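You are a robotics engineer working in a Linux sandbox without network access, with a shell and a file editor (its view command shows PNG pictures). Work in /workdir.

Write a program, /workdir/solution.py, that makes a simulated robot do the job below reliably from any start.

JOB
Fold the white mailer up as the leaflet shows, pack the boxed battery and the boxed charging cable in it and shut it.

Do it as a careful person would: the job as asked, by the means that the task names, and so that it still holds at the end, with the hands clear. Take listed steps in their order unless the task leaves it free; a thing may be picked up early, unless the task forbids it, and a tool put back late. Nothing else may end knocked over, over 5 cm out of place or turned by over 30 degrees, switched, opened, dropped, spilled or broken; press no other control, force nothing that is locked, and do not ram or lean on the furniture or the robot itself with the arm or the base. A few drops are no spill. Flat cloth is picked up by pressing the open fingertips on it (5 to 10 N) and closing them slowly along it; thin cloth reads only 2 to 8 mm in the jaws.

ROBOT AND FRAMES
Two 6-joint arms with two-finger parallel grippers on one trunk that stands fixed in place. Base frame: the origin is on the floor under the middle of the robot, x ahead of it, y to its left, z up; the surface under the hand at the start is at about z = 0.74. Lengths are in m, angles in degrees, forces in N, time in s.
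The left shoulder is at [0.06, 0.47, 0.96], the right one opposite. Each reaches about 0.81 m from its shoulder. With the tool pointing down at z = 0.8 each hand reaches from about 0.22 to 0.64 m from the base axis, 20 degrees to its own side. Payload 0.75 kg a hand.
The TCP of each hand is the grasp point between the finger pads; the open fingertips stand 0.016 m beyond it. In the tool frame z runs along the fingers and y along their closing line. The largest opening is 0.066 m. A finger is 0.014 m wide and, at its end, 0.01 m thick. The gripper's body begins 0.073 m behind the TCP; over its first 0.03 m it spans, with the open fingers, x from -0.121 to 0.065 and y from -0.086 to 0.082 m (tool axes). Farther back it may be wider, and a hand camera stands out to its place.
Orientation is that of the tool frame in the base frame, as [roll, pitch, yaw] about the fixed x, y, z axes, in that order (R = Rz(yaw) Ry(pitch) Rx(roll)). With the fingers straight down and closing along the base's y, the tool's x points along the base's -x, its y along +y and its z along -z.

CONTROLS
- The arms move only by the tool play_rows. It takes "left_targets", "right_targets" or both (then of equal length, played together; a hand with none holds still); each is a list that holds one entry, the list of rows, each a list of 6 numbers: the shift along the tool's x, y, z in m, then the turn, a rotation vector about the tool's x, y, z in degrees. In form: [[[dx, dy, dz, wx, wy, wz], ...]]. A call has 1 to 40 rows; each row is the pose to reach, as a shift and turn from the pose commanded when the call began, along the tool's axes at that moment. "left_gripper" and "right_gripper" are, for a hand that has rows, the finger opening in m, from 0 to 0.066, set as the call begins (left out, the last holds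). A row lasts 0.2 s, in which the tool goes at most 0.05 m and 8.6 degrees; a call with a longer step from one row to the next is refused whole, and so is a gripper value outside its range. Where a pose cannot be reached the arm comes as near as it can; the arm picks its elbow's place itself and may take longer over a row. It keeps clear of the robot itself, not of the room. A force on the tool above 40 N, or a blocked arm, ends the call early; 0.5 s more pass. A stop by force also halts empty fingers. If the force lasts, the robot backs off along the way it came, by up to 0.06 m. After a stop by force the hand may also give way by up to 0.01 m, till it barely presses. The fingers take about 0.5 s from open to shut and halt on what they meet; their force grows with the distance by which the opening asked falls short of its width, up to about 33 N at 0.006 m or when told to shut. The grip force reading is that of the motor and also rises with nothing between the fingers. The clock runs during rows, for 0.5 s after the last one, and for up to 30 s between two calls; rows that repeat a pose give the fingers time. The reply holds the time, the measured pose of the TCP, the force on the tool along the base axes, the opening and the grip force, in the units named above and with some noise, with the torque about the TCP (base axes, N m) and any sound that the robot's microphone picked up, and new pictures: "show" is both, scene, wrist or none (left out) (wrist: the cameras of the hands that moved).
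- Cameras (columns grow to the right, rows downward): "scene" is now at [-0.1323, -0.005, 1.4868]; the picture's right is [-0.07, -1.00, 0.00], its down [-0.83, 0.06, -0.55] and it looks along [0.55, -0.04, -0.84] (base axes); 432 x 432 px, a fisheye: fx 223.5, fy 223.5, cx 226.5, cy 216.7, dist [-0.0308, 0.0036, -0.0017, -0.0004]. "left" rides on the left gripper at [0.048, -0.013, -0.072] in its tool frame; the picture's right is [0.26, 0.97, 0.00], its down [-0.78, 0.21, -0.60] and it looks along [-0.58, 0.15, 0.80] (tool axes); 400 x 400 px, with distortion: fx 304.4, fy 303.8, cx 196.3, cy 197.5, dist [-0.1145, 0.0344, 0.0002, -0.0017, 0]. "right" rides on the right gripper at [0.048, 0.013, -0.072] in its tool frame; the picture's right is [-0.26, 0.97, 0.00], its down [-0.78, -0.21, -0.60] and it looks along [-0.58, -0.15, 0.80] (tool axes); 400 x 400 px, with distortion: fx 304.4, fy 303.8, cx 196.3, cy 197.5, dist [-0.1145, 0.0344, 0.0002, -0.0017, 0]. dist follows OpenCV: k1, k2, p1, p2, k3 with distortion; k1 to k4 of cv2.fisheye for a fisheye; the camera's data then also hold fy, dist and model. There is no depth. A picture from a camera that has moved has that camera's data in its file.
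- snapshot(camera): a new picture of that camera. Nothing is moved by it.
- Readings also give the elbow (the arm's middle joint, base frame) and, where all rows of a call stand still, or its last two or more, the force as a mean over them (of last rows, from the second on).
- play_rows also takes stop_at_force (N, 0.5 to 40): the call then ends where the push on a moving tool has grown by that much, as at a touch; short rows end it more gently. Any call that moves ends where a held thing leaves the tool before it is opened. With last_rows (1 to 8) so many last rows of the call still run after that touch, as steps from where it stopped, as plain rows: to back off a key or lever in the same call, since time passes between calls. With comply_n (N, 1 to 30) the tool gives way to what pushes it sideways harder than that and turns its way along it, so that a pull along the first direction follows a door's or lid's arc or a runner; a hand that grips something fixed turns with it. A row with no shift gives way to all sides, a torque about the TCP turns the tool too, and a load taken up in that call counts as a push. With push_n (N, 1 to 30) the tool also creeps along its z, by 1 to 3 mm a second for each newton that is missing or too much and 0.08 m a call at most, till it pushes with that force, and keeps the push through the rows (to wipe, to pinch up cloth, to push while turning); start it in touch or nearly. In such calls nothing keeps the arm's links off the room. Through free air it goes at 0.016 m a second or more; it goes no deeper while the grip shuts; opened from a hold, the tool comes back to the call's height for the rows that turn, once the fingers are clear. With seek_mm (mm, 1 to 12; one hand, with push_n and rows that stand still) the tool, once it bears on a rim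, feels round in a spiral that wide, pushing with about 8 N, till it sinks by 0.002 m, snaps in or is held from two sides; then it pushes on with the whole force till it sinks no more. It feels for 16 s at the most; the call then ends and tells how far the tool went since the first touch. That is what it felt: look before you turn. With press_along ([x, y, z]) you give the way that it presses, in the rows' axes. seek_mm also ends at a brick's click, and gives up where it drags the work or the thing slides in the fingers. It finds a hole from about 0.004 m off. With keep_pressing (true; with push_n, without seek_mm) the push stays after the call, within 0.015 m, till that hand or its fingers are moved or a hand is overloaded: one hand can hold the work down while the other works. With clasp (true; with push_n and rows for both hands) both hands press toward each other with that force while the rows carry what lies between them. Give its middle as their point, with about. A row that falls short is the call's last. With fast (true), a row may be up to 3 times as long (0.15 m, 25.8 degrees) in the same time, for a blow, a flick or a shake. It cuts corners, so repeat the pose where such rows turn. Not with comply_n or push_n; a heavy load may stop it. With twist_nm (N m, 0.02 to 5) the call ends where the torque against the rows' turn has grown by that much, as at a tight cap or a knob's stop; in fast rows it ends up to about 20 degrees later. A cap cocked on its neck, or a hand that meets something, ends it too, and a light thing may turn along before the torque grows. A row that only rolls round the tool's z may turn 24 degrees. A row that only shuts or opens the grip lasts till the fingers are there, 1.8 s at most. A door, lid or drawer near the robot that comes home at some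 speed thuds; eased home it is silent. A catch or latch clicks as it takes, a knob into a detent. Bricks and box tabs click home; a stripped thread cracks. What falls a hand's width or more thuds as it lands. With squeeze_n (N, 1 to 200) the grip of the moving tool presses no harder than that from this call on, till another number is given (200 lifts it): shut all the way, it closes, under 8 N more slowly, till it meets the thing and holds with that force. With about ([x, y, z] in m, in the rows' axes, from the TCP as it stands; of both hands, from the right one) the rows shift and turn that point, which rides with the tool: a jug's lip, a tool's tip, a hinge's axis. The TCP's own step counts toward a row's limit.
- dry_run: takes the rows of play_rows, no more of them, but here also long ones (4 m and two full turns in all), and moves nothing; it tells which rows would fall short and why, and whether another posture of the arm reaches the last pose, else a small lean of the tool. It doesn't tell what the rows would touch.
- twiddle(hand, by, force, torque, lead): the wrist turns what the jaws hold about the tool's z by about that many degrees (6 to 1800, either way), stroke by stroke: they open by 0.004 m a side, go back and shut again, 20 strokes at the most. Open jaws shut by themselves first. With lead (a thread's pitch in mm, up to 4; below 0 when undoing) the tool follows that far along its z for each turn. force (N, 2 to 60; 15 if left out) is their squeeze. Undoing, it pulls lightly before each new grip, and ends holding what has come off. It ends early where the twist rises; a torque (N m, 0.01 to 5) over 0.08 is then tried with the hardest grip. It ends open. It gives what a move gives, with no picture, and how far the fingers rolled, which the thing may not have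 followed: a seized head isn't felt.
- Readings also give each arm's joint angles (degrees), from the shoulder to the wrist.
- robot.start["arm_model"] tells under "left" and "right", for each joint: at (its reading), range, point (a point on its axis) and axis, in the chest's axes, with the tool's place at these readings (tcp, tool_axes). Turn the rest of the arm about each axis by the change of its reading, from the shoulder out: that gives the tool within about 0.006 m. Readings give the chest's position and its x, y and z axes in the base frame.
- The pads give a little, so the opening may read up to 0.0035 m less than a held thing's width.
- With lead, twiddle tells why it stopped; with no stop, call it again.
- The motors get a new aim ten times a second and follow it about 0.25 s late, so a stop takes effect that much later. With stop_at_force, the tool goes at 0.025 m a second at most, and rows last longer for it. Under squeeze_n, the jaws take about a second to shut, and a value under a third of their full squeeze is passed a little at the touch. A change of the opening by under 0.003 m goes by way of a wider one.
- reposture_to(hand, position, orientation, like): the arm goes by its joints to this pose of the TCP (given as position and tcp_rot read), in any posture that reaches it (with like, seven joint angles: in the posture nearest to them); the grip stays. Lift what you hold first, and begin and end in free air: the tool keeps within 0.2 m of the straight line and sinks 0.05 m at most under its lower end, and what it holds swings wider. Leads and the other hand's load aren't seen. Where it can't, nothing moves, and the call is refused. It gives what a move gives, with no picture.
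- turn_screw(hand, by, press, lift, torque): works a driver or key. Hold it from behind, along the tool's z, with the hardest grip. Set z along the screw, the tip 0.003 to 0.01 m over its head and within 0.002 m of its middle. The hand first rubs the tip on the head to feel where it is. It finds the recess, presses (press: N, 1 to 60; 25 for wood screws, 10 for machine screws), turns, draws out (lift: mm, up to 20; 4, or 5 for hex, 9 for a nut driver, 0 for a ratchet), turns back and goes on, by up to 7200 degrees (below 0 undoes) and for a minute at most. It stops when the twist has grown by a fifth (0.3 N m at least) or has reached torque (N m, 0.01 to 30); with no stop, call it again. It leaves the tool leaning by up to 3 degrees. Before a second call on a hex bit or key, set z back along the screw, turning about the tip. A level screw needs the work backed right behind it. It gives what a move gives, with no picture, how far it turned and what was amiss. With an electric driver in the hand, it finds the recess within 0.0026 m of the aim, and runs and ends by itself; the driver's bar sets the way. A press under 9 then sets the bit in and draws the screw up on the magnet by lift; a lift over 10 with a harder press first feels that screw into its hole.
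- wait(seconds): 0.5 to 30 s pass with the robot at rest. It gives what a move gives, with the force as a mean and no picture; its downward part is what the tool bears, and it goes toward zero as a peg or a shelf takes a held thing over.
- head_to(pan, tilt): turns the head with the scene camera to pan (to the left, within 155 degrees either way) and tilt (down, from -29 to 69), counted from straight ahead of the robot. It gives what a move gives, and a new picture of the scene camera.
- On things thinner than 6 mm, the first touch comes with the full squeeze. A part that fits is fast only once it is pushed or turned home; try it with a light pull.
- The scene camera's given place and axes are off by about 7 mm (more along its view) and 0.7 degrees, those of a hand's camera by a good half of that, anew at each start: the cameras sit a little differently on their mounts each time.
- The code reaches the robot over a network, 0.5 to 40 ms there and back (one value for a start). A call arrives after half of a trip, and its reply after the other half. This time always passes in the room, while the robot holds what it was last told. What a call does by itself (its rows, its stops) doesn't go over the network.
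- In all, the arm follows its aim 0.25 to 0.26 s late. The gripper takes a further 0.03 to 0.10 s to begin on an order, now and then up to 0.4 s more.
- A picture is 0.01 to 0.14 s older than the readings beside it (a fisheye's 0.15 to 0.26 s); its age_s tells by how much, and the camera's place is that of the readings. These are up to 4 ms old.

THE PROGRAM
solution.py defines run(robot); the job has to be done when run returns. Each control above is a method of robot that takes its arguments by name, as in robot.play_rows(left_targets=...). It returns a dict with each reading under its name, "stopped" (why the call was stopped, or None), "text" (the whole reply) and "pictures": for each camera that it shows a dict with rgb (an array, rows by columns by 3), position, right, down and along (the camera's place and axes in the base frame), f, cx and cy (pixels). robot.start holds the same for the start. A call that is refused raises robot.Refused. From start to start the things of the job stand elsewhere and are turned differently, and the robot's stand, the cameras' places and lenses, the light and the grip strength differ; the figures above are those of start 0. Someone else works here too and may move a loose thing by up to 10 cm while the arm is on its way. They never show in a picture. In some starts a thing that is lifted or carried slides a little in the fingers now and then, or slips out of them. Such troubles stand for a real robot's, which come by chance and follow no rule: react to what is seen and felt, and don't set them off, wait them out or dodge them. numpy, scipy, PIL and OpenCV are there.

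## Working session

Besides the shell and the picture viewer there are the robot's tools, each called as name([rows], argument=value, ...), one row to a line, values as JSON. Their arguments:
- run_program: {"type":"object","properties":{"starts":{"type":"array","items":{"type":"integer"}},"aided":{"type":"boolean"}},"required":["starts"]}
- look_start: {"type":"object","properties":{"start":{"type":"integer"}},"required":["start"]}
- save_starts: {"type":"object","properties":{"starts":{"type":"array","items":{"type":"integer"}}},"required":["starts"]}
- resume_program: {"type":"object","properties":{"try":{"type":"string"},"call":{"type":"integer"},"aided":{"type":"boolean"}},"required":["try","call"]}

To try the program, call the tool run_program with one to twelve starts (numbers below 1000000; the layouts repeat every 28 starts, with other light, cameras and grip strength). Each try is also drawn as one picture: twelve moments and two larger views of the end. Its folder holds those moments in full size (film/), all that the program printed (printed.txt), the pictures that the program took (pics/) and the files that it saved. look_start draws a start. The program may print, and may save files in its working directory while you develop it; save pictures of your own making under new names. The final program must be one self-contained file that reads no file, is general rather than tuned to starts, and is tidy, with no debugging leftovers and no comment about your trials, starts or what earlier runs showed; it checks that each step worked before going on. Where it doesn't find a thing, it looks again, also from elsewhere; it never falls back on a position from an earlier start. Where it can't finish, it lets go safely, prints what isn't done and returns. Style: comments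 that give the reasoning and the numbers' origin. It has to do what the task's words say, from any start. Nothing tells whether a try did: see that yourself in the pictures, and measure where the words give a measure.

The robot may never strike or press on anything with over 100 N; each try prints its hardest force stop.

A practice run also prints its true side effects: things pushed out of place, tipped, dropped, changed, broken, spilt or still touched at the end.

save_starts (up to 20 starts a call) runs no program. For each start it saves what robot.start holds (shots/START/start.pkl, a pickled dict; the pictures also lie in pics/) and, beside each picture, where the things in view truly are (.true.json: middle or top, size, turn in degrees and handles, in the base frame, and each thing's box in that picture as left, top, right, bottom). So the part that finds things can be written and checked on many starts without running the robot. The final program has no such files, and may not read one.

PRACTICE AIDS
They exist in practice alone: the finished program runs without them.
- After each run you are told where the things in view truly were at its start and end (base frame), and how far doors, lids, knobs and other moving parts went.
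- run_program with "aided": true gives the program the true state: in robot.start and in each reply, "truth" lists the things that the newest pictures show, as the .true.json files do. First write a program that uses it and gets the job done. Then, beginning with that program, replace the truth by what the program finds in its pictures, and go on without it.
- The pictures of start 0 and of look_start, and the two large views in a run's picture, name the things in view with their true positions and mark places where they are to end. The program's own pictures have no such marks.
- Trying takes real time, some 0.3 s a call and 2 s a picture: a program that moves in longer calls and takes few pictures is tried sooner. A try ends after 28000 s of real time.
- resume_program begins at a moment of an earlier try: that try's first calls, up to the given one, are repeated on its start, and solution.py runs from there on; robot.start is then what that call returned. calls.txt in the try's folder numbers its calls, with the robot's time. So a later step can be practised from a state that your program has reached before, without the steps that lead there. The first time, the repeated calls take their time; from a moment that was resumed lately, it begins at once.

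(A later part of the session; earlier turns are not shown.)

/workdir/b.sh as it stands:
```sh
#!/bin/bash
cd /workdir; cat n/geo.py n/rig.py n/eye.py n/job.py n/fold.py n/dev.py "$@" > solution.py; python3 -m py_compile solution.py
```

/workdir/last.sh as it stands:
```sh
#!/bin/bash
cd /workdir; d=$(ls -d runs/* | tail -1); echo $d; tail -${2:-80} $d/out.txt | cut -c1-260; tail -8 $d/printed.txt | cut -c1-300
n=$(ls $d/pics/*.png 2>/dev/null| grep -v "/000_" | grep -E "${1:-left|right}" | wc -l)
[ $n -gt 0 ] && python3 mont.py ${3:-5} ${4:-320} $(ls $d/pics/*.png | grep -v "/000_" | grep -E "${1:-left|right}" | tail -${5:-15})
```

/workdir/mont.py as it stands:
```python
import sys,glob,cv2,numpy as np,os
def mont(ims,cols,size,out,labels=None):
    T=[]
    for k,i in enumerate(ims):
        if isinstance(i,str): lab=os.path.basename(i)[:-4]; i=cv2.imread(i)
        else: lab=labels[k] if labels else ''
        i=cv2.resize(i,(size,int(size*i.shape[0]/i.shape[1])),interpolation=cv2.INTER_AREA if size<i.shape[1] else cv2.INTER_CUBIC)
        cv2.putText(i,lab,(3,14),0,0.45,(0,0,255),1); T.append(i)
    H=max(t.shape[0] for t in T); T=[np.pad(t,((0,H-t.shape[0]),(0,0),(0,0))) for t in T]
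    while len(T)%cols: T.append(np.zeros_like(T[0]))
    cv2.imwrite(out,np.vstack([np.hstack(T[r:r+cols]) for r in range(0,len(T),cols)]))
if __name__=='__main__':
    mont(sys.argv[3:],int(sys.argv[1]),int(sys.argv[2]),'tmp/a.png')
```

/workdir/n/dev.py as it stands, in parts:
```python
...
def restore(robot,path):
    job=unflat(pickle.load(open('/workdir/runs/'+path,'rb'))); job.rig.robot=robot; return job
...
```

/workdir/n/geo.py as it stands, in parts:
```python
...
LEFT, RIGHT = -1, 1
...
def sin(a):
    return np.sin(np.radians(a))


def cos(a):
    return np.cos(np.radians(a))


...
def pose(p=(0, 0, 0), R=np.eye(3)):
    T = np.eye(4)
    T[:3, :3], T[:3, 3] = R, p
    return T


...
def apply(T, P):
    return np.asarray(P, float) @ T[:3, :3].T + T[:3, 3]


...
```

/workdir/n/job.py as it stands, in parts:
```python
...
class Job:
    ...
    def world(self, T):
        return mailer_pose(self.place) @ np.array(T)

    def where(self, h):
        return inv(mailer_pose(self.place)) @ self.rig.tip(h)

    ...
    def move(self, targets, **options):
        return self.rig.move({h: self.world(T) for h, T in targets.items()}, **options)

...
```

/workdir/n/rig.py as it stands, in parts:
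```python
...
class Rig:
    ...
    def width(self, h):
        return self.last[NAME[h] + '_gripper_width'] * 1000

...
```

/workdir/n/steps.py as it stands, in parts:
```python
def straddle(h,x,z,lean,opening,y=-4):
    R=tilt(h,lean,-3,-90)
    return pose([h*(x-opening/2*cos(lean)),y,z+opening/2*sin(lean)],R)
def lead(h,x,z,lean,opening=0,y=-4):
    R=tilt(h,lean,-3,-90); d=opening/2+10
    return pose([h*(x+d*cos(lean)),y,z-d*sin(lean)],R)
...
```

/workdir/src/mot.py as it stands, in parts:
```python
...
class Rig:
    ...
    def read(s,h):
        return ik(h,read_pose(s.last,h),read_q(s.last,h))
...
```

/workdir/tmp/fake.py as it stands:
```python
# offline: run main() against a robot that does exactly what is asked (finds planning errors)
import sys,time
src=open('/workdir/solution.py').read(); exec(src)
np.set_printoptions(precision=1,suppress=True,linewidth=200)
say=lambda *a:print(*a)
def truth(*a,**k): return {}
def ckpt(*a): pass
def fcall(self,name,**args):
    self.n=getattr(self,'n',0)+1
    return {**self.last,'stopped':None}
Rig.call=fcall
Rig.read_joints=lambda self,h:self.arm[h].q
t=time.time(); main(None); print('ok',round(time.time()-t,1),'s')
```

```bash
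cd /workdir && ./last.sh 'left' 40 4 320 8
```

```text
runs/053_start5
T 138 nudge e[-0.7  0.7  1.5] w0 F[15. -8. -4.] moved [-1.8  0.7  1. ] tilt 1 front=90 back=92 lid=3 Lbe=82 Lw=4
T 140 nudged e[-0.7 -0.6  1. ] w0 F[-16.   8.   1.] moved [0.2 0.3 0. ] back=89 lid=2 Lw=2
catch ('inner', -1) 2.6 [ 2.   0.3 -1.7]
T 145 pass1 moved [ 0.2 -0.8 -0. ] Lt=14 Li=22
T 147 pass2 moved [-0.  -0.8 -0. ] Lt=-0 Li=6
T 150 62 e[-2.3  1.3  2.6] w0 F[-8. 11.  1.] moved [ 0.6 -1.3 -0.3] Lfe=77 Lt=14 Li=46
T 153 up e[-0.4 -0.7  1. ] w0 F[-8. 12.  4.] moved [ 2.1 -0.2 -0.5] front=87 back=85 Lfe=89 Lbe=88 Lo=81 Lt=12 Li=61
T 157 back e[-0.  -0.4  1.5] w0 F[ 10. -10.  -4.] moved [-0.5  0.1  0.3] Lfe=85 Lbe=82 Lo=43 Lt=1 Li=34
T 160 nudge e[-0.8  1.3  0.9] w0 F[15. -7. -3.] moved [-1.5  1.   0.6] front=89 back=92 lid=4 Lbe=88 Lw=5
T 162 nudged e[-0.6 -0.2  0.5] w0 F[-16.   8.   1.] moved [-0.4 -0.2  0.5] back=89 lid=2 Lbe=85 Lw=2
T 167 stop e[-0.1  0.   1.7] w0 F[-9. 13.  4.] moved [-0.   0.2 -0.1] back=87 Lfe=89 Lbe=89 Lo=88 Lt=4 Li=40
CKPT stop call 167 t 363.6
T 170 s1 e[ 6.4 -3.3 -1.6] w0 F[-7. 16.  4.] moved [-0.4  0.4  0.2] Lo=90 Lt=20 Li=62
T 173 s2 e[ 6.  -3.  -3.8] w0 F[-5. 14.  9.] moved [-0.1 -0.   0. ] Lo=89 Lt=86 Li=38
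T 177 open e[-0.4 -0.6 -0.4] w22 F[  9. -16.  -4.] moved [ 0. -0.  0.] Lo=77 Lt=62
T 180 z56 e[-0.7 -1.   2.5] w22 F[ 1. -1. 15.] moved [-0.  0. -0.] Lo=74 Lt=83 Li=24
T 183 z48 e[ 0.1 -0.9 10.1] w23 F[-5.  4. 25.] moved [ 0.1 -0.1  0. ] Lo=75 Lt=89 Li=16
call 184 ['stopped in row 6 (left hand): the force on the tool passed its limit at 40 N (the readings are from after the stop); the commanded pose is now the measured one']
n
    side_in(J,h)
    ~~~~~~~^^^^^
  File "solution.py", line 840, in side_in
    go(J,h,[M(83.5,z)],f'z{z}',step=3,push=F(0,3),rest=1)
    ~~^^^^^^^^^^^^^^^^^^^^^^^^^^^^^^^^^^^^^^^^^^^^^^^^^^^
  File "solution.py", line 786, in go
    J.move({h:poses},**k); e=J.where(h)[:3,3]-J.aim(h)[:3,3]
    ~~~~~~^^^^^^^^^^^^^^^
  File "solution.py", line 599, in move
    return self.rig.move({h: self.world(T) for h, T in targets.items()}, **options)
           ~~~~~~~~~~~~~^^^^^^^^^^^^^^^^^^^^^^^^^^^^^^^^^^^^^^^^^^^^^^^^^^^^^^^^^^^
  File "solution.py", line 369, in move
    return self.play(paths, **options)
           ~~~~~~~~~^^^^^^^^^^^^^^^^^^
  File "solution.py", line 353, in play
    raise Failed(reply['stopped'])
<run_path>.Failed: stopped in row 6 (left hand): the force on the tool passed its limit at 40 N (the readings are from after the stop); the commanded pose is now the measured one
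```

```bash
cd /workdir && export OMP_NUM_THREADS=1 && cat > n/e10.py <<'EOF'
def main(robot):
    J=restore(robot,'053_start5/ck_stop.pkl'); g=J.rig; h=LEFT; w=22
    F=lambda a,b:{h:J.world(pose())[:3,:3]@[-h*a,0,-b]}
    def I(x,z,l,w=w): return straddle(h,x+w*cos(l),z-w*sin(l),l,w)
    def G(T,tag,**k):
        J.move({h:T},**k); P=apply(J.where(h),[0,0,0]); R=J.where(h)[:3,:3]; d=R[:,1]*np.sign(R[0,1]*h)*g.width(h)/2
        truth(J,f'{tag} I{(P-d)[[0,2]].round()} O{(P+d)[[0,2]].round()} w{g.width(h):.0f} F{np.round(g.last["left_wrist_force"])}',('scene','left'))
    G(lead(h,86,70,15,w),'open',grip={h:w},step=4,rest=3)
    G(I(84,64,15),'a',step=2,push=F(2,2))
    G(I(79,58,15),'b',step=2,push=F(3,5))
    G(I(72,54,15),'c',step=2,push=F(3,5))
    G(I(70,46,10),'d',step=2,push=F(2,3))
    G(I(70,34,4),'e',step=3,push=F(2,3))
    G(I(70,20,0),'f',step=3,push=F(1,2))
    ckpt(J,'die')
    G(I(80,20,0,12),'w12',step=2,push=F(0,0),grip={h:12},rest=3)
    G(I(88,20,0,0),'w0',step=2,push=F(0,0),grip={h:0},squeeze_n=200,rest=4)
    ckpt(J,'shut')
EOF
./b.sh n/steps.py n/e10.py && python3 tmp/fake.py
```

```text
ok 0.2 s
```

resume_program(try="runs/053_start5", call=167, aided=true)

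```text
start 5: the program ran to its end; ended at 380 s after 27 calls; force stops 0; side effects: spares box front is still touched; spares box left side is still touched; spares box left inner is still touched; picture: runs/054_start5/film.png
truly, at the start (base frame, m): white mailer middle [0.304, -0.008, 0.741], turned -81.0 degrees; boxed battery middle [0.323, -0.343, 0.748], turned 127.0 degrees; white mailer inside top [0.308, -0.008, 0.742], turned -81.0 degrees; boxed charging cable middle [0.296, 0.302, 0.749], turned 161.0 degrees; white mailer right outer wall middle [0.321, -0.127, 0.741], turned to -0.0 degrees (shut 90.0, open 0.0); white mailer right wall top middle [0.326, -0.158, 0.741], turned to 0.0 degrees (shut 90.0, open 0.0); white mailer right inner wall middle [0.331, -0.188, 0.741], turned to 0.0 degrees (shut 90.0, open 0.0); white mailer right back ear middle [0.4, -0.107, 0.741], turned to 0.0 degrees (shut 90.0, open 0.0); white mailer right front ear middle [0.24, -0.131, 0.741], turned to -0.0 degrees (shut 90.0, open 0.0); white mailer back wall middle [0.385, 0.004, 0.741], turned to -0.0 degrees (shut 90.0, open 0.0); white mailer front wall middle [0.222, -0.02, 0.741], turned to 0.0 degrees (shut 90.0, open 0.0); white mailer right lid wing middle [0.483, -0.087, 0.741], turned to 0.0 degrees (shut 90.0, open 0.0); white mailer left back ear middle [0.367, 0.114, 0.741], turned to 0.0 degrees (shut 90.0, open 0.0); white mailer left outer wall middle [0.286, 0.111, 0.741], turned to -0.0 degrees (shut 90.0, open 0.0); white mailer left wall top middle [0.281, 0.141, 0.741], turned to 0.0 degrees (shut 90.0, open 0.0); white mailer left inner wall middle [0.277, 0.172, 0.741], turned to 0.0 degrees (shut 90.0, open 0.0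)
truly, at the end (base frame, m): white mailer middle [0.341, 0.002, 0.741], turned -87.0 degrees; boxed battery middle [0.323, -0.343, 0.748], turned 127.0 degrees; white mailer inside top [0.345, 0.003, 0.742], turned -87.0 degrees; boxed charging cable middle [0.296, 0.302, 0.749], turned 161.0 degrees; white mailer left inner wall middle [0.336, 0.089, 0.773], turned to 113.9 degrees (shut 90.0, open 0.0); white mailer left outer wall middle [0.336, 0.093, 0.77], turned to 90.0 degrees (shut 90.0, open 0.0); white mailer left wall top middle [0.336, 0.091, 0.8], turned to 66.2 degrees (shut 90.0, open 0.0); white mailer right front ear middle [0.293, -0.112, 0.768], turned to -0.0 degrees (shut 90.0, open 0.0); white mailer front wall middle [0.287, -0.001, 0.77], turned to 88.7 degrees (shut 90.0, open 0.0); white mailer back wall middle [0.396, 0.006, 0.77], turned to 86.1 degrees (shut 90.0, open 0.0); white mailer lid middle [0.401, 0.006, 0.851], turned to 0.8 degrees (shut 90.0, open 0.0); white mailer right lid wing middle [0.407, -0.098, 0.853], turned to 0.1 degrees (shut 90.0, open 0.0); white mailer right inner wall middle [0.351, -0.179, 0.741], turned to 0.5 degrees (shut 90.0, open 0.0); white mailer tuck flap middle [0.405, 0.006, 0.929], turned to -0.0 degrees (shut 90.0, open 0.0); mailer leaflet middle [0.766, 0.013, 0.873], turned -90.0 degrees
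truly, parts that move: white mailer right outer wall turns from 90 (shut) to 0 (open) degrees: -0 at the start, -0 to 0.1 on the way, 0.1 at the end; white mailer right wall top turns from 90 (shut) to 0 (open) degrees: 0 at the start, 0 to 0 on the way, 0 at the end; white mailer right inner wall turns from 90 (shut) to 0 (open) degrees: 0 at the start, 0 to 0.6 on the way, 0.5 at the end; white mailer right back ear turns from 90 (shut) to 0 (open) degrees: 0 at the start, 0 to 0 on the way, 0 at the end; white mailer right front ear turns from 90 (shut) to 0 (open) degrees: -0 at the start, -0 to -0 on the way, -0 at the end; white mailer back wall turns from 90 (shut) to 0 (open) degrees: -0 at the start, -0 to 92 on the way, 86.1 at the end; white mailer front wall turns from 90 (shut) to 0 (open) degrees: 0 at the start, 0 to 89.9 on the way, 88.7 at the end; white mailer right lid wing turns from 90 (shut) to 0 (open) degrees: 0 at the start, 0 to 0.1 on the way, 0.1 at the end
```

```bash
cd /workdir && ./last.sh 'left' 40 5 320 10
```

```text
runs/054_start5
T 170 open I[-95.  70.] O[-116.   65.] w22 F[ 10. -13.  -4.] moved [ 0.1  0.  -0.1] front=89 back=87 lid=1 Lo=82 Lt=8 Li=53
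T 173 a I[-82.  65.] O[-104.   59.] w22 F[-8. 14.  5.] moved [-0.1 -0.   0. ] Lo=90 Lt=12 Li=62
T 176 b I[-77.  55.] O[-98.  49.] w22 F[-6. 10.  6.] moved [-0.  0. -0.] Lw=2 Lo=87 Lt=53 Li=69
T 179 c I[-71.  50.] O[-92.  44.] w22 F[-6. 11.  6.] moved [-0.1  0.1  0.1] Lo=88 Lt=56 Li=71
T 182 d I[-69.  45.] O[-91.  41.] w22 F[-9. 13.  4.] moved [ 0.1  0.  -0.1] Lo=90 Lt=59 Li=76
T 185 e I[-69.  33.] O[-91.  31.] w22 F[-8. 14.  4.] moved [ 0. -0.  0.] Lo=89 Lt=66 Li=84
T 188 f I[-69.  19.] O[-92.  19.] w22 F[-9. 15.  4.] moved [ 0. -0.  0.] Li=94
CKPT die call 188 t 376.1
T 191 w12 I[-80.  20.] O[-92.  20.] w12 F[  7. -14.  -8.] moved [-0.  -0.4 -0.3] Lt=64 Li=109
T 194 w0 I[-85.  21.] O[-90.  21.] w5 F[  8. -16.   0.] moved [ 0.4 -0.1 -0.1] Lt=66 Li=114
CKPT shut call 194 t 380.0
```

```bash
cd /workdir && python3 - <<'EOF'
import pickle
L=pickle.load(open('runs/054_start5/log.pkl','rb'))
e=[e for e in L if e['n']==192][0]; print(e['r'].keys()); print(e['r']['text'][:900])
t=[e for e in L if e['n']==194][0]['r']['truth']
for x in t:
    if 'left' in x['name'] and ('top' in x['name'] or 'inner' in x['name']) or x['name'] in('white mailer','white mailer inside'): print(x)
print([x['name'] for x in t])
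EOF
cat > n/e10.py <<'EOF'
def main(robot):
    J=restore(robot,'054_start5/ck_shut.pkl'); g=J.rig; h=LEFT; w=22
    F=lambda a,b:{h:J.world(pose())[:3,:3]@[-h*a,0,-b]}
    def I(x,z,l,w=w): return straddle(h,x+w*cos(l),z-w*sin(l),l,w)
    def G(T,tag,**k):
        J.move({h:T},**k); P=apply(J.where(h),[0,0,0]); R=J.where(h)[:3,:3]; d=R[:,1]*np.sign(R[0,1]*h)*g.width(h)/2
        truth(J,f'{tag} I{(P-d)[[0,2]].round()} O{(P+d)[[0,2]].round()} w{g.width(h):.0f} F{np.round(g.last["left_wrist_force"])}',('scene','left'))
    G(I(88,20,0,0),'p10',step=2,push=F(0,10),rest=3)
    G(I(88,20,0,0),'p18',step=2,push=F(0,18),rest=3)
    G(I(88,20,0,0),'p0',step=2,push=F(0,0),rest=1)
    G(I(88,45,0,0),'up',step=3,grip={h:7},rest=1)
    G(I(88,45,0,0),'sq',step=3,grip={h:0},squeeze_n=10,rest=5)
    G(I(88,25,0,0),'slide',step=2,push=F(0,8),rest=1)
    G(I(88,25,0,0),'p0',step=2,push=F(0,0),rest=1)
    G(I(88,25,0,0),'open',step=2,grip={h:30},rest=4)
EOF
./b.sh n/steps.py n/e10.py && python3 tmp/fake.py
```

```text
dict_keys(['stopped', 'text', 'time_s', 'left_position', 'left_tcp_rot', 'left_wrist_force', 'left_mean force', 'left_torque', 'left_gripper_width', 'left_grasp_force', 'left_joint angles', 'left_elbow', 'right_position', 'right_tcp_rot', 'right_wrist_force', 'right_mean force', 'right_torque', 'right_gripper_width', 'right_grasp_force', 'right_joint angles', 'right_elbow', "left joints allow a turn about the tool's z of", 'chest position', 'chest axes', 'head pan, tilt', 'truth', 'pictures'])
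time_s: 380.0
left_position: [0.3299, 0.0913, 0.7788]
left_tcp_rot: [-178.7, -3.1, 2.9]
left_wrist_force: [8.2, -15.6, 0.3]
left_mean force: [8.84, -16.21, -0.76]
left_torque: [0.3, 0.1, -0.09]
left_gripper_width: 0.0054
left_grasp_force: 33.0
left_joint angles: [56.0, 36.9, 0.0, 91.5, -4.3, 51.2, -118.5]
left_elbow: [0.1865, 0.2818, 1.1662]
right_position: [0.2859, -0.0658, 0.7908]
right_tcp_rot: [176.6, -27.3, 95.2]
right_wrist_force: [0.1, -0.7, 3.6]
right_mean force: [0.84, -0.56, 3.63]
right_torque: [0.05, 0.0, 0.05]
right_gripper_width: 0.002
right_grasp_force: 4.5
right_joint angles: [54.5, 27.4, 0.0, 112.9, 43.4, 21.6, 101.9]
right_elbow: [0.1703, -0.3151, 1.1992]
left joints allow a turn about the tool's z of: [50.0, -290.0]
chest position: [0.0001, -0.0, 0.96]
chest axes: [[1.0, 0.0, 0.0], [0.0, 1.0, 0.0], [0.0, 0.0, 1.0]]
head pan, tilt: [0.1, 56.1]
{'name': 'white mailer', 'centre': [0.341, 0.002, 0.741], 'size': [0.181, 0.107, 0.002], 'yaw': -87.0, 'tilt': 0, 'foot_top_z': [0.74, 0.742]}
{'name': 'white mailer inside', 'top': [0.345, 0.003, 0.742], 'size': [0.142, 0.081], 'yaw': -87.0}
{'name': 'white mailer left inner wall', 'centre': [0.336, 0.089, 0.773], 'handles': [[0.336, 0.089, 0.752]], 'moves': 'turns', 'axis': [1.0, 0.06, 0.0], 'pivot': [0.336, 0.089, 0.801], 'now': 113.9, 'shut_open': [90.0, 0.0]}
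{'name': 'white mailer left wall top', 'centre': [0.336, 0.091, 0.8], 'moves': 'turns', 'axis': [1.0, 0.06, 0.0], 'pivot': [0.336, 0.093, 0.799], 'now': 66.2, 'shut_open': [90.0, 0.0]}
['white mailer', 'boxed battery', 'white mailer inside', 'boxed charging cable', 'white mailer left inner wall', 'white mailer left outer wall', 'white mailer left wall top', 'white mailer right front ear', 'white mailer front wall', 'white mailer right outer wall', 'white mailer back wall', 'white mailer lid', 'white mailer right lid wing', 'white mailer right inner wall', 'white mailer tuck flap', 'mailer leaflet']
ok 0.1 s
```

resume_program(try="runs/054_start5", call=194, aided=true)

```text
start 5: the program ran to its end; ended at 395 s after 24 calls; force stops 0; side effects: spares box front is still touched; spares box left inner is still touched; picture: runs/055_start5/film.png
truly, at the start (base frame, m): white mailer middle [0.304, -0.008, 0.741], turned -81.0 degrees; boxed battery middle [0.323, -0.343, 0.748], turned 127.0 degrees; white mailer inside top [0.308, -0.008, 0.742], turned -81.0 degrees; boxed charging cable middle [0.296, 0.302, 0.749], turned 161.0 degrees; white mailer right outer wall middle [0.321, -0.127, 0.741], turned to -0.0 degrees (shut 90.0, open 0.0); white mailer right wall top middle [0.326, -0.158, 0.741], turned to 0.0 degrees (shut 90.0, open 0.0); white mailer right inner wall middle [0.331, -0.188, 0.741], turned to 0.0 degrees (shut 90.0, open 0.0); white mailer right back ear middle [0.4, -0.107, 0.741], turned to 0.0 degrees (shut 90.0, open 0.0); white mailer right front ear middle [0.24, -0.131, 0.741], turned to -0.0 degrees (shut 90.0, open 0.0); white mailer back wall middle [0.385, 0.004, 0.741], turned to -0.0 degrees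 (shut 90.0, open 0.0); white mailer front wall middle [0.222, -0.02, 0.741], turned to 0.0 degrees (shut 90.0, open 0.0); white mailer right lid wing middle [0.483, -0.087, 0.741], turned to 0.0 degrees (shut 90.0, open 0.0); white mailer left back ear middle [0.367, 0.114, 0.741], turned to 0.0 degrees (shut 90.0, open 0.0); white mailer left outer wall middle [0.286, 0.111, 0.741], turned to -0.0 degrees (shut 90.0, open 0.0); white mailer left wall top middle [0.281, 0.141, 0.741], turned to 0.0 degrees (shut 90.0, open 0.0); white mailer left inner wall middle [0.277, 0.172, 0.741], turned to 0.0 degrees (shut 90.0, open 0.0)
truly, at the end (base frame, m): white mailer middle [0.336, 0.004, 0.741], turned -85.0 degrees; boxed battery middle [0.323, -0.343, 0.748], turned 127.0 degrees; white mailer inside top [0.34, 0.005, 0.742], turned -85.0 degrees; boxed charging cable middle [0.296, 0.302, 0.749], turned 161.0 degrees; white mailer left outer wall middle [0.328, 0.096, 0.77], turned to 88.9 degrees (shut 90.0, open 0.0); white mailer left inner wall middle [0.329, 0.082, 0.776], turned to 107.3 degrees (shut 90.0, open 0.0); white mailer left wall top middle [0.328, 0.094, 0.801], turned to 52.8 degrees (shut 90.0, open 0.0); white mailer right front ear middle [0.292, -0.112, 0.769], turned to -0.0 degrees (shut 90.0, open 0.0); white mailer front wall middle [0.282, 0.0, 0.77], turned to 88.8 degrees (shut 90.0, open 0.0); white mailer back wall middle [0.392, 0.009, 0.77], turned to 85.7 degrees (shut 90.0, open 0.0); white mailer lid middle [0.397, 0.01, 0.851], turned to 0.7 degrees (shut 90.0, open 0.0); white mailer right lid wing middle [0.407, -0.094, 0.852], turned to 0.1 degrees (shut 90.0, open 0.0); white mailer right inner wall middle [0.352,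 -0.177, 0.742], turned to 0.5 degrees (shut 90.0, open 0.0); white mailer tuck flap middle [0.403, 0.01, 0.929], turned to -0.0 degrees (shut 90.0, open 0.0); mailer leaflet middle [0.766, 0.013, 0.873], turned -90.0 degrees
truly, parts that move: white mailer right outer wall turns from 90 (shut) to 0 (open) degrees: -0 at the start, -0 to 0.1 on the way, 0.1 at the end; white mailer right wall top turns from 90 (shut) to 0 (open) degrees: 0 at the start, 0 to 0 on the way, 0 at the end; white mailer right inner wall turns from 90 (shut) to 0 (open) degrees: 0 at the start, 0 to 0.6 on the way, 0.5 at the end; white mailer right back ear turns from 90 (shut) to 0 (open) degrees: 0 at the start, 0 to 0 on the way, 0 at the end; white mailer right front ear turns from 90 (shut) to 0 (open) degrees: -0 at the start, -0 to -0 on the way, -0 at the end; white mailer back wall turns from 90 (shut) to 0 (open) degrees: -0 at the start, -0 to 86.7 on the way, 85.7 at the end; white mailer front wall turns from 90 (shut) to 0 (open) degrees: 0 at the start, 0 to 89.9 on the way, 88.8 at the end; white mailer right lid wing turns from 90 (shut) to 0 (open) degrees: 0 at the start, 0 to 0.1 on the way, 0.1 at the end
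```

```bash
cd /workdir && ./last.sh 'left' 40 4 400 8
```

```text
runs/055_start5
T 197 p10 I[-85.  21.] O[-90.  20.] w5 F[-2.  1. 23.] moved [-0.2 -0.1  0.1] front=89 back=86 Lo=90 Lt=66 Li=114
T 200 p18 I[-85.  21.] O[-90.  20.] w5 F[ 3. -6. 37.] moved [0. 0. 0.] 
T 203 p0 I[-85.  21.] O[-90.  20.] w5 F[-2.  4. -9.] moved [ 0.1  0.2 -0.2] 
T 206 up I[-84.  46.] O[-92.  46.] w8 F[-0. -1. -9.] moved [-2.2  0.8  0. ] tilt 2 front=90 Lt=56 Li=119
T 209 sq I[-85.  44.] O[-91.  44.] w6 F[  8. -11.  -2.] moved [-1.5  0.9  0.4] tilt 2 Lt=58 Li=121
T 212 slide I[-85.  27.] O[-91.  27.] w6 F[ 2. -0. 21.] moved [-1.1  0.6  1.6] front=89 Lt=61 Li=119
T 215 p0 I[-85.  26.] O[-91.  26.] w6 F[ 11. -14.  -1.] moved [-0.8  0.4  0.8] 
T 218 open I[-72.  27.] O[-102.   27.] w30 F[ 11. -15.  -6.] moved [ 1.  -0.9 -0.9] Lo=89 Lt=53 Li=107
```

```bash
cd /workdir && export OMP_NUM_THREADS=1 && grep -hiE "sound|heard|thud|click" runs/*/out.txt | head -3; cat > n/e10.py <<'EOF'
def main(robot):
    J=restore(robot,'053_start5/ck_stop.pkl'); g=J.rig; h=LEFT; w=22
    F=lambda a,b:{h:J.world(pose())[:3,:3]@[-h*a,0,-b]}
    def I(x,z,l,w=w): return straddle(h,x+w*cos(l),z-w*sin(l),l,w)
    def G(T,tag,**k):
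        J.move({h:T},**k); P=apply(J.where(h),[0,0,0]); R=J.where(h)[:3,:3]; d=R[:,1]*np.sign(R[0,1]*h)*g.width(h)/2
        truth(J,f'{tag} I{(P-d)[[0,2]].round()} O{(P+d)[[0,2]].round()} w{g.width(h):.0f} F{np.round(g.last["left_wrist_force"])}',('scene','left'))
    G(lead(h,84,70,8,w),'open',grip={h:w},step=4,rest=3)
    G(I(89,65,0),'a',step=2,push=F(2,3))
    G(I(88,60,-6),'b',step=2,push=F(3,10),rest=3)
    G(I(86,58,4),'b2',step=2,push=F(3,11),rest=15)
    G(I(80,56,15),'c',step=2,push=F(4,6))
    G(I(72,52,15),'c2',step=2,push=F(3,5))
    G(I(70,46,10),'d',step=2,push=F(2,3))
    G(I(70,34,4),'e',step=3,push=F(2,3))
    G(I(70,20,0),'f',step=3,push=F(1,2))
    ckpt(J,'die')
    G(I(80,20,0,12),'w12',step=2,push=F(0,0),grip={h:12},rest=3)
    G(I(88,20,0,0),'w0',step=2,push=F(0,0),grip={h:0},squeeze_n=200,rest=4)
    ckpt(J,'shut')
    G(I(69,20,0,40),'open',step=20,grip={h:40},rest=4)
EOF
./b.sh n/steps.py n/e10.py && python3 tmp/fake.py
```

```text
ok 0.2 s
```

resume_program(try="runs/053_start5", call=167, aided=true)

```text
start 5: the program ran to its end; ended at 383 s after 28 calls; force stops 0; side effects: spares box front is still touched; spares box left side is still touched; spares box left inner is still touched; picture: runs/056_start5/film.png
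truly, at the start (base frame, m): white mailer middle [0.304, -0.008, 0.741], turned -81.0 degrees; boxed battery middle [0.323, -0.343, 0.748], turned 127.0 degrees; white mailer inside top [0.308, -0.008, 0.742], turned -81.0 degrees; boxed charging cable middle [0.296, 0.302, 0.749], turned 161.0 degrees; white mailer right outer wall middle [0.321, -0.127, 0.741], turned to -0.0 degrees (shut 90.0, open 0.0); white mailer right wall top middle [0.326, -0.158, 0.741], turned to 0.0 degrees (shut 90.0, open 0.0); white mailer right inner wall middle [0.331, -0.188, 0.741], turned to 0.0 degrees (shut 90.0, open 0.0); white mailer right back ear middle [0.4, -0.107, 0.741], turned to 0.0 degrees (shut 90.0, open 0.0); white mailer right front ear middle [0.24, -0.131, 0.741], turned to -0.0 degrees (shut 90.0, open 0.0); white mailer back wall middle [0.385, 0.004, 0.741], turned to -0.0 degrees (shut 90.0, open 0.0); white mailer front wall middle [0.222, -0.02, 0.741], turned to 0.0 degrees (shut 90.0, open 0.0); white mailer right lid wing middle [0.483, -0.087, 0.741], turned to 0.0 degrees (shut 90.0, open 0.0); white mailer left back ear middle [0.367, 0.114, 0.741], turned to 0.0 degrees (shut 90.0, open 0.0); white mailer left outer wall middle [0.286, 0.111, 0.741], turned to -0.0 degrees (shut 90.0, open 0.0); white mailer left wall top middle [0.281, 0.141, 0.741], turned to 0.0 degrees (shut 90.0, open 0.0); white mailer left inner wall middle [0.277, 0.172, 0.741], turned to 0.0 degrees (shut 90.0, open 0.0)
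truly, at the end (base frame, m): white mailer middle [0.337, 0.006, 0.741], turned -85.0 degrees; boxed battery middle [0.323, -0.343, 0.748], turned 127.0 degrees; white mailer inside top [0.341, 0.006, 0.742], turned -85.0 degrees; boxed charging cable middle [0.296, 0.302, 0.749], turned 161.0 degrees; white mailer left inner wall middle [0.33, 0.088, 0.776], turned to 132.9 degrees (shut 90.0, open 0.0); white mailer left outer wall middle [0.329, 0.096, 0.771], turned to 90.5 degrees (shut 90.0, open 0.0); white mailer left wall top middle [0.329, 0.094, 0.802], turned to 36.3 degrees (shut 90.0, open 0.0); white mailer right front ear middle [0.292, -0.111, 0.768], turned to -0.0 degrees (shut 90.0, open 0.0); white mailer front wall middle [0.283, 0.001, 0.77], turned to 88.5 degrees (shut 90.0, open 0.0); white mailer back wall middle [0.392, 0.01, 0.77], turned to 86.8 degrees (shut 90.0, open 0.0); white mailer lid middle [0.395, 0.01, 0.852], turned to 1.2 degrees (shut 90.0, open 0.0); white mailer right lid wing middle [0.404, -0.093, 0.853], turned to 0.1 degrees (shut 90.0, open 0.0); white mailer right inner wall middle [0.352, -0.176, 0.741], turned to 0.5 degrees (shut 90.0, open 0.0); white mailer tuck flap middle [0.398, 0.01, 0.93], turned to -0.0 degrees (shut 90.0, open 0.0); mailer leaflet middle [0.766, 0.013, 0.873], turned -90.0 degrees
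truly, parts that move: white mailer right outer wall turns from 90 (shut) to 0 (open) degrees: -0 at the start, -0 to 0.1 on the way, 0.1 at the end; white mailer right wall top turns from 90 (shut) to 0 (open) degrees: 0 at the start, 0 to 0 on the way, 0 at the end; white mailer right inner wall turns from 90 (shut) to 0 (open) degrees: 0 at the start, 0 to 0.6 on the way, 0.5 at the end; white mailer right back ear turns from 90 (shut) to 0 (open) degrees: 0 at the start, 0 to 0 on the way, 0 at the end; white mailer right front ear turns from 90 (shut) to 0 (open) degrees: -0 at the start, -0 to -0 on the way, -0 at the end; white mailer back wall turns from 90 (shut) to 0 (open) degrees: -0 at the start, -0 to 86.8 on the way, 86.8 at the end; white mailer front wall turns from 90 (shut) to 0 (open) degrees: 0 at the start, 0 to 88.7 on the way, 88.5 at the end; white mailer right lid wing turns from 90 (shut) to 0 (open) degrees: 0 at the start, 0 to 0.1 on the way, 0.1 at the end
```

```bash
cd /workdir && ./last.sh 'left' 40 4 400 8
```

```text
runs/056_start5
T 170 open I[-93.  71.] O[-115.   68.] w22 F[  8. -14.  -3.] moved [ 0.3 -0.  -0.5] front=89 back=87 lid=1 Lo=85 Lt=7 Li=50
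T 173 a I[-87.  65.] O[-109.   65.] w22 F[-8. 13.  3.] moved [-0.1 -0.1  0.3] Lo=87 Lt=12 Li=76
T 176 b I[-82.  51.] O[-104.   53.] w23 F[-5.  6.  5.] moved [-2.1  1.5  0.5] Lo=88 Lt=16 Li=127
T 179 b2 I[-84.  45.] O[-106.   44.] w23 F[  8. -17.  -5.] moved [-4.1  2.8  2.2] Lo=90 Lt=21 Li=139
T 182 c I[-77.  52.] O[-98.  47.] w22 F[  9. -13.  -4.] moved [ 0.8 -0.4 -0.4] Lw=1 Lo=85 Lt=12 Li=116
T 185 c2 I[-72.  47.] O[-93.  41.] w22 F[-8. 13.  4.] moved [-0.  0.  0.] Lo=87 Li=121
T 188 d I[-70.  44.] O[-91.  40.] w22 F[-8. 12.  3.] moved [ 1.  -0.6 -0.8] Lo=88 Li=124
T 191 e I[-69.  32.] O[-91.  30.] w22 F[-8. 13.  4.] moved [ 0.1 -0.1  0. ] Lo=89 Lt=14 Li=134
T 194 f I[-69.  19.] O[-91.  19.] w22 F[-8. 14.  4.] moved [0.  0.1 0. ] Lo=90 Lt=17 Li=140
CKPT die call 194 t 381.3
call 195 ['stopped in row 6 (left hand): the held thing left the tool; the commanded pose is now the measured one']
: main(robot)
         ~~~~^^^^^^^
  File "solution.py", line 862, in main
    G(I(80,20,0,12),'w12',step=2,push=F(0,0),grip={h:12},rest=3)
    ~^^^^^^^^^^^^^^^^^^^^^^^^^^^^^^^^^^^^^^^^^^^^^^^^^^^^^^^^^^^
  File "solution.py", line 850, in G
    J.move({h:T},**k); P=apply(J.where(h),[0,0,0]); R=J.where(h)[:3,:3]; d=R[:,1]*np.sign(R[0,1]*h)*g.width(h)/2
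    ~~~~~~^^^^^^^^^^^
  File "solution.py", line 599, in move
    return self.rig.move({h: self.world(T) for h, T in targets.items()}, **options)
           ~~~~~~~~~~~~~^^^^^^^^^^^^^^^^^^^^^^^^^^^^^^^^^^^^^^^^^^^^^^^^^^^^^^^^^^^
  File "solution.py", line 369, in move
    return self.play(paths, **options)
           ~~~~~~~~~^^^^^^^^^^^^^^^^^^
  File "solution.py", line 353, in play
    raise Failed(reply['stopped'])
<run_path>.Failed: stopped in row 6 (left hand): the held thing left the tool; the commanded pose is now the measured one
```

```bash
cd /workdir && export OMP_NUM_THREADS=1 && python3 - <<'EOF'
s=open('n/e10.py').read()
a=s.index("    G(lead(h,84"); b=s.index("    G(I(72,52,15)")
s=s[:a]+"""    G(lead(h,87,69,14,w),'open',grip={h:w},step=4,rest=3)
    G(I(95,63.5,10),'a',step=2,push=F(2,2))
    G(I(94,62,8),'a2',step=2,push=F(4,8),rest=2)
    G(I(92,60,0),'b',step=2,push=F(4,12),rest=3)
    G(I(91,59,-3),'b2',step=2,push=F(3,13),rest=15)
    G(I(82,57,15),'c',step=2,push=F(5,5))
"""+s[b:]
s=s.replace("""    G(I(80,20,0,12),'w12',step=2,push=F(0,0),grip={h:12},rest=3)
""","")
open('n/e10.py','w').write(s)
EOF
./b.sh n/steps.py n/e10.py && python3 tmp/fake.py
```

```text
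ok 0.2 s
```

resume_program(try="runs/053_start5", call=167, aided=true)

```text
start 5: the program ran to its end; ended at 386 s after 36 calls; force stops 0; side effects: spares box front is still touched; spares box left inner is still touched; picture: runs/057_start5/film.png
truly, at the start (base frame, m): white mailer middle [0.304, -0.008, 0.741], turned -81.0 degrees; boxed battery middle [0.323, -0.343, 0.748], turned 127.0 degrees; white mailer inside top [0.308, -0.008, 0.742], turned -81.0 degrees; boxed charging cable middle [0.296, 0.302, 0.749], turned 161.0 degrees; white mailer right outer wall middle [0.321, -0.127, 0.741], turned to -0.0 degrees (shut 90.0, open 0.0); white mailer right wall top middle [0.326, -0.158, 0.741], turned to 0.0 degrees (shut 90.0, open 0.0); white mailer right inner wall middle [0.331, -0.188, 0.741], turned to 0.0 degrees (shut 90.0, open 0.0); white mailer right back ear middle [0.4, -0.107, 0.741], turned to 0.0 degrees (shut 90.0, open 0.0); white mailer right front ear middle [0.24, -0.131, 0.741], turned to -0.0 degrees (shut 90.0, open 0.0); white mailer back wall middle [0.385, 0.004, 0.741], turned to -0.0 degrees (shut 90.0, open 0.0); white mailer front wall middle [0.222, -0.02, 0.741], turned to 0.0 degrees (shut 90.0, open 0.0); white mailer right lid wing middle [0.483, -0.087, 0.741], turned to 0.0 degrees (shut 90.0, open 0.0); white mailer left back ear middle [0.367, 0.114, 0.741], turned to 0.0 degrees (shut 90.0, open 0.0); white mailer left outer wall middle [0.286, 0.111, 0.741], turned to -0.0 degrees (shut 90.0, open 0.0); white mailer left wall top middle [0.281, 0.141, 0.741], turned to 0.0 degrees (shut 90.0, open 0.0); white mailer left inner wall middle [0.277, 0.172, 0.741], turned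 to 0.0 degrees (shut 90.0, open 0.0)
truly, at the end (base frame, m): white mailer middle [0.337, 0.002, 0.741], turned -86.0 degrees; boxed battery middle [0.323, -0.343, 0.748], turned 127.0 degrees; white mailer inside top [0.341, 0.002, 0.742], turned -86.0 degrees; boxed charging cable middle [0.296, 0.302, 0.749], turned 161.0 degrees; white mailer left outer wall middle [0.331, 0.093, 0.77], turned to 89.3 degrees (shut 90.0, open 0.0); white mailer left inner wall middle [0.332, 0.079, 0.777], turned to 121.4 degrees (shut 90.0, open 0.0); white mailer left wall top middle [0.331, 0.092, 0.801], turned to 36.6 degrees (shut 90.0, open 0.0); white mailer right front ear middle [0.291, -0.113, 0.769], turned to -0.0 degrees (shut 90.0, open 0.0); white mailer front wall middle [0.284, -0.002, 0.77], turned to 89.0 degrees (shut 90.0, open 0.0); white mailer back wall middle [0.392, 0.006, 0.77], turned to 87.4 degrees (shut 90.0, open 0.0); white mailer right lid wing middle [0.403, -0.098, 0.853], turned to 0.1 degrees (shut 90.0, open 0.0); white mailer lid middle [0.395, 0.006, 0.851], turned to 0.7 degrees (shut 90.0, open 0.0); white mailer right inner wall middle [0.35, -0.18, 0.741], turned to 0.5 degrees (shut 90.0, open 0.0); white mailer tuck flap middle [0.398, 0.006, 0.929], turned to -0.0 degrees (shut 90.0, open 0.0); mailer leaflet middle [0.766, 0.013, 0.873], turned -90.0 degrees
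truly, parts that move: white mailer right outer wall turns from 90 (shut) to 0 (open) degrees: -0 at the start, -0 to 0.1 on the way, 0.1 at the end; white mailer right wall top turns from 90 (shut) to 0 (open) degrees: 0 at the start, 0 to 0 on the way, 0 at the end; white mailer right inner wall turns from 90 (shut) to 0 (open) degrees: 0 at the start, 0 to 0.6 on the way, 0.5 at the end; white mailer right back ear turns from 90 (shut) to 0 (open) degrees: 0 at the start, 0 to 0 on the way, 0 at the end; white mailer right front ear turns from 90 (shut) to 0 (open) degrees: -0 at the start, -0 to -0 on the way, -0 at the end; white mailer back wall turns from 90 (shut) to 0 (open) degrees: -0 at the start, -0 to 87.4 on the way, 87.4 at the end; white mailer front wall turns from 90 (shut) to 0 (open) degrees: 0 at the start, 0 to 89.1 on the way, 89 at the end; white mailer right lid wing turns from 90 (shut) to 0 (open) degrees: 0 at the start, 0 to 0.1 on the way, 0.1 at the end
```

```bash
cd /workdir && ./last.sh 'left' 40 4 400 8
```

```text
runs/057_start5
T 170 open I[-96.  70.] O[-117.   64.] w22 F[  8. -13.  -2.] moved [ 0.1  0.  -0.1] front=89 back=87 lid=1 Lo=81 Lt=8 Li=54
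T 173 a I[-92.  65.] O[-114.   61.] w22 F[-8. 12.  3.] moved [-0. -0. -0.] Lt=12 Li=72
T 176 a2 I[-91.  59.] O[-113.   56.] w22 F[-4. 11.  8.] moved [-0.  0. -0.] Lt=15 Li=107
T 179 b I[-86.  58.] O[-108.   57.] w22 F[-2. 10. 14.] moved [-0.1 -0.2  0.1] Lo=86 Li=117
T 182 b2 I[-84.  47.] O[-106.   48.] w23 F[-0. -2.  7.] moved [-3.4  2.8  0.6] Lo=90 Lt=17 Li=140
T 185 c I[-77.  55.] O[-98.  49.] w22 F[  9. -13.  -5.] moved [-0.2  0.1  0.5] Lw=1 Lo=81 Lt=8 Li=112
T 188 c2 I[-72.  47.] O[-93.  41.] w22 F[-5. 10.  6.] moved [-0.  -0.1 -0.1] back=87 Lo=87 Lt=9 Li=124
T 191 d I[-70.  43.] O[-91.  39.] w22 F[-8. 13.  3.] moved [ 0.8 -0.4 -0.7] Lo=89 Li=128
T 194 e I[-69.  32.] O[-91.  30.] w22 F[-9. 14.  4.] moved [ 0.1 -0.1  0. ] Lt=10 Li=138
T 197 f I[-69.  19.] O[-91.  19.] w22 F[-7. 14.  5.] moved [ 0.   0.1 -0. ] Lo=90 Lt=15 Li=141
CKPT die call 197 t 382.2
T 200 w0 I[-82.  20.] O[-88.  20.] w5 F[  9. -20.  -9.] moved [-0.9 -2.2  0. ] Lt=52 Li=127
CKPT shut call 200 t 384.4
T 203 open I[-68.  21.] O[-108.   21.] w40 F[ 6. -9. -4.] moved [ 0.8 -1.  -0. ] Lo=89 Lt=37 Li=121
```

```bash
cd /workdir && export OMP_NUM_THREADS=1 && cat > n/e10.py <<'EOF'
def main(robot):
    J=restore(robot,'053_start5/ck_stop.pkl'); g=J.rig; h=LEFT; w=42
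    F=lambda a,b:{h:J.world(pose())[:3,:3]@[-h*a,0,-b]}
    def O(x,z,l,w=w): return straddle(h,x,z,l,w)
    def G(T,tag,**k):
        J.move({h:T},**k); P=apply(J.where(h),[0,0,0]); R=J.where(h)[:3,:3]; d=R[:,1]*np.sign(R[0,1]*h)*g.width(h)/2
        truth(J,f'{tag} I{(P-d)[[0,2]].round()} O{(P+d)[[0,2]].round()} w{g.width(h):.0f} F{np.round(g.last["left_wrist_force"])}',('scene','left'))
    G(lead(h,82,66,0),'s1',step=2,push=F(5,4),rest=2)
    G(lead(h,79,61,-8),'s2',step=2,push=F(4,8),rest=2)
    G(lead(h,79,60,-8),'s3',step=2,push=F(2,10),rest=20)
    J.move({h:lead(h,79,61,-5)},push=F(0,0))
    G([lead(h,95,75,0),lead(h,110,110,10)],'free',step=6)
    ckpt(J,'stroked')
    G(O(150,85,20),'open',grip={h:w},step=8,rest=2)
    G(O(143,55,20),'a',step=5)
    G(O(132,35,20),'b',step=4)
    G(O(110,40,20),'c',step=4)
    G(O(91,42,15),'d',step=3,push=F(2,0))
    G(O(91,20,5),'e',step=3,push=F(2,0))
    ckpt(J,'die')
    G(O(91,20,0,20),'w20',step=3,push=F(1,0),grip={h:20},rest=3)
    G(O(88,20,0,0),'w0',step=3,push=F(0,0),grip={h:0},squeeze_n=200,rest=4)
    ckpt(J,'shut')
    G(O(108,20,0,40),'open',step=20,grip={h:40},rest=4)
EOF
./b.sh n/steps.py n/e10.py && python3 tmp/fake.py
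```

```text
ok 0.2 s
```

resume_program(try="runs/053_start5", call=167, aided=true)

```text
start 5: the program ran to its end; ended at 390 s after 32 calls; force stops 0; side effects: spares box front is still touched; spares box left side is still touched; spares box left inner is still touched; picture: runs/058_start5/film.png
truly, at the start (base frame, m): white mailer middle [0.304, -0.008, 0.741], turned -81.0 degrees; boxed battery middle [0.323, -0.343, 0.748], turned 127.0 degrees; white mailer inside top [0.308, -0.008, 0.742], turned -81.0 degrees; boxed charging cable middle [0.296, 0.302, 0.749], turned 161.0 degrees; white mailer right outer wall middle [0.321, -0.127, 0.741], turned to -0.0 degrees (shut 90.0, open 0.0); white mailer right wall top middle [0.326, -0.158, 0.741], turned to 0.0 degrees (shut 90.0, open 0.0); white mailer right inner wall middle [0.331, -0.188, 0.741], turned to 0.0 degrees (shut 90.0, open 0.0); white mailer right back ear middle [0.4, -0.107, 0.741], turned to 0.0 degrees (shut 90.0, open 0.0); white mailer right front ear middle [0.24, -0.131, 0.741], turned to -0.0 degrees (shut 90.0, open 0.0); white mailer back wall middle [0.385, 0.004, 0.741], turned to -0.0 degrees (shut 90.0, open 0.0); white mailer front wall middle [0.222, -0.02, 0.741], turned to 0.0 degrees (shut 90.0, open 0.0); white mailer right lid wing middle [0.483, -0.087, 0.741], turned to 0.0 degrees (shut 90.0, open 0.0); white mailer left back ear middle [0.367, 0.114, 0.741], turned to 0.0 degrees (shut 90.0, open 0.0); white mailer left outer wall middle [0.286, 0.111, 0.741], turned to -0.0 degrees (shut 90.0, open 0.0); white mailer left wall top middle [0.281, 0.141, 0.741], turned to 0.0 degrees (shut 90.0, open 0.0); white mailer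 left inner wall middle [0.277, 0.172, 0.741], turned to 0.0 degrees (shut 90.0, open 0.0)
truly, at the end (base frame, m): white mailer middle [0.341, 0.001, 0.741], turned -87.0 degrees; boxed battery middle [0.323, -0.343, 0.748], turned 127.0 degrees; white mailer inside top [0.345, 0.001, 0.742], turned -87.0 degrees; boxed charging cable middle [0.296, 0.302, 0.749], turned 161.0 degrees; white mailer left inner wall middle [0.337, 0.078, 0.771], turned to 63.4 degrees (shut 90.0, open 0.0); white mailer left outer wall middle [0.336, 0.092, 0.77], turned to 90.2 degrees (shut 90.0, open 0.0); white mailer left wall top middle [0.336, 0.089, 0.799], turned to 97.5 degrees (shut 90.0, open 0.0); white mailer right front ear middle [0.293, -0.113, 0.768], turned to -0.0 degrees (shut 90.0, open 0.0); white mailer front wall middle [0.287, -0.002, 0.77], turned to 89.9 degrees (shut 90.0, open 0.0); white mailer right outer wall middle [0.347, -0.119, 0.741], turned to 0.1 degrees (shut 90.0, open 0.0); white mailer back wall middle [0.395, 0.004, 0.77], turned to 88.7 degrees (shut 90.0, open 0.0); white mailer lid middle [0.396, 0.004, 0.851], turned to 0.9 degrees (shut 90.0, open 0.0); white mailer right lid wing middle [0.401, -0.1, 0.853], turned to 0.1 degrees (shut 90.0, open 0.0); white mailer right inner wall middle [0.35, -0.181, 0.741], turned to 0.5 degrees (shut 90.0, open 0.0); white mailer tuck flap middle [0.396, 0.004, 0.93], turned to -0.0 degrees (shut 90.0, open 0.0); mailer leaflet middle [0.766, 0.013, 0.873], turned -90.0 degrees
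truly, parts that move: white mailer right outer wall turns from 90 (shut) to 0 (open) degrees: -0 at the start, -0 to 0.1 on the way, 0.1 at the end; white mailer right wall top turns from 90 (shut) to 0 (open) degrees: 0 at the start, -0.6 to 0 on the way, -0.6 at the end; white mailer right inner wall turns from 90 (shut) to 0 (open) degrees: 0 at the start, 0 to 0.6 on the way, 0.5 at the end; white mailer right back ear turns from 90 (shut) to 0 (open) degrees: 0 at the start, 0 to 0 on the way, 0 at the end; white mailer right front ear turns from 90 (shut) to 0 (open) degrees: -0 at the start, -0 to -0 on the way, -0 at the end; white mailer back wall turns from 90 (shut) to 0 (open) degrees: -0 at the start, -0 to 88.8 on the way, 88.7 at the end; white mailer front wall turns from 90 (shut) to 0 (open) degrees: 0 at the start, 0 to 89.9 on the way, 89.9 at the end; white mailer right lid wing turns from 90 (shut) to 0 (open) degrees: 0 at the start, 0 to 0.1 on the way, 0.1 at the end
```

```bash
cd /workdir && ./last.sh 'left' 40 4 400 8
```

```text
runs/058_start5
T 170 s1 I[-86.  65.] O[-86.  65.] w0 F[-5. 12.  5.] moved [-0.4  0.4  0.2] front=89 back=87 lid=1 Lo=90 Lt=18 Li=64
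T 173 s2 I[-83.  59.] O[-83.  59.] w0 F[-4. 12.  8.] moved [ 0.  -0.1  0. ] Lo=89 Lt=85 Li=40
T 176 s3 I[-84.  58.] O[-84.  58.] w0 F[ 2. -4. 15.] moved [-0.5  0.2 -0.1] Lo=88 Lt=94 Li=32
T 180 free I[-120.  109.] O[-120.  109.] w0 F[ 10. -13.  -3.] moved [0.1 0.  0.1] Lbe=84 Lw=2 Lo=49 Lt=53 Li=34
CKPT stroked call 180 t 375.3
T 183 open I[-111.  101.] O[-150.   86.] w42 F[ 10. -11.  -4.] moved [-0.1  0.1  0. ] 
T 186 a I[-105.   69.] O[-145.   55.] w42 F[-7.  7.  5.] moved [-0.1 -0.  -0.2] Lo=47 Lt=59 Li=38
T 189 b I[-92.  57.] O[-131.   42.] w42 F[-11.  14.  16.] moved [ 0.6 -0.5 -0.7] Lfe=107 Lbe=107 Lo=53 Lt=72 Li=44
T 192 c I[-71.  57.] O[-110.   43.] w42 F[-9. 14.  5.] moved [ 0.6 -0.8 -0.1] back=89 Lfe=88 Lbe=135 Lo=72 Lt=67
T 195 d I[-49.  55.] O[-90.  44.] w42 F[-11.  18.   4.] moved [ 0.  0. -0.] Lo=90 Lt=60 Li=39
T 198 e I[-48.  28.] O[-90.  24.] w42 F[-8. 19.  7.] moved [ 0.2 -0.3 -0. ] front=90 Lt=81 Li=51
CKPT die call 198 t 387.9
call 199 ['stopped in row 7 (left hand): the held thing left the tool; the commanded pose is now the measured one']
: main(robot)
         ~~~~^^^^^^^
  File "solution.py", line 865, in main
    G(O(91,20,0,20),'w20',step=3,push=F(1,0),grip={h:20},rest=3)
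    ~^^^^^^^^^^^^^^^^^^^^^^^^^^^^^^^^^^^^^^^^^^^^^^^^^^^^^^^^^^^
  File "solution.py", line 850, in G
    J.move({h:T},**k); P=apply(J.where(h),[0,0,0]); R=J.where(h)[:3,:3]; d=R[:,1]*np.sign(R[0,1]*h)*g.width(h)/2
    ~~~~~~^^^^^^^^^^^
  File "solution.py", line 599, in move
    return self.rig.move({h: self.world(T) for h, T in targets.items()}, **options)
           ~~~~~~~~~~~~~^^^^^^^^^^^^^^^^^^^^^^^^^^^^^^^^^^^^^^^^^^^^^^^^^^^^^^^^^^^
  File "solution.py", line 369, in move
    return self.play(paths, **options)
           ~~~~~~~~~^^^^^^^^^^^^^^^^^^
  File "solution.py", line 353, in play
    raise Failed(reply['stopped'])
<run_path>.Failed: stopped in row 7 (left hand): the held thing left the tool; the commanded pose is now the measured one
```

```bash
cd /workdir && export OMP_NUM_THREADS=1 && python3 - <<'EOF'
s=open('n/e10.py').read()
a=s.index("    G(lead(h,82"); b=s.index("    G(O(88,20,0,0)")
s=s[:a]+s[b:]
s=s.replace("053_start5/ck_stop","058_start5/ck_die").replace("step=3,push=F(0,0),grip={h:0}","step=7,push=F(0,0),grip={h:0}")
s=s.replace("    ckpt(J,'shut')\n","    ckpt(J,'shut')\n")
s+="    G(O(108,90,0,40),'up',step=10)\n    G(O(120,150,10,40),'up',step=10)\n"
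open('n/e10.py','w').write(s)
EOF
./b.sh n/steps.py n/e10.py && python3 tmp/fake.py
```

```text
ok 0.1 s
```

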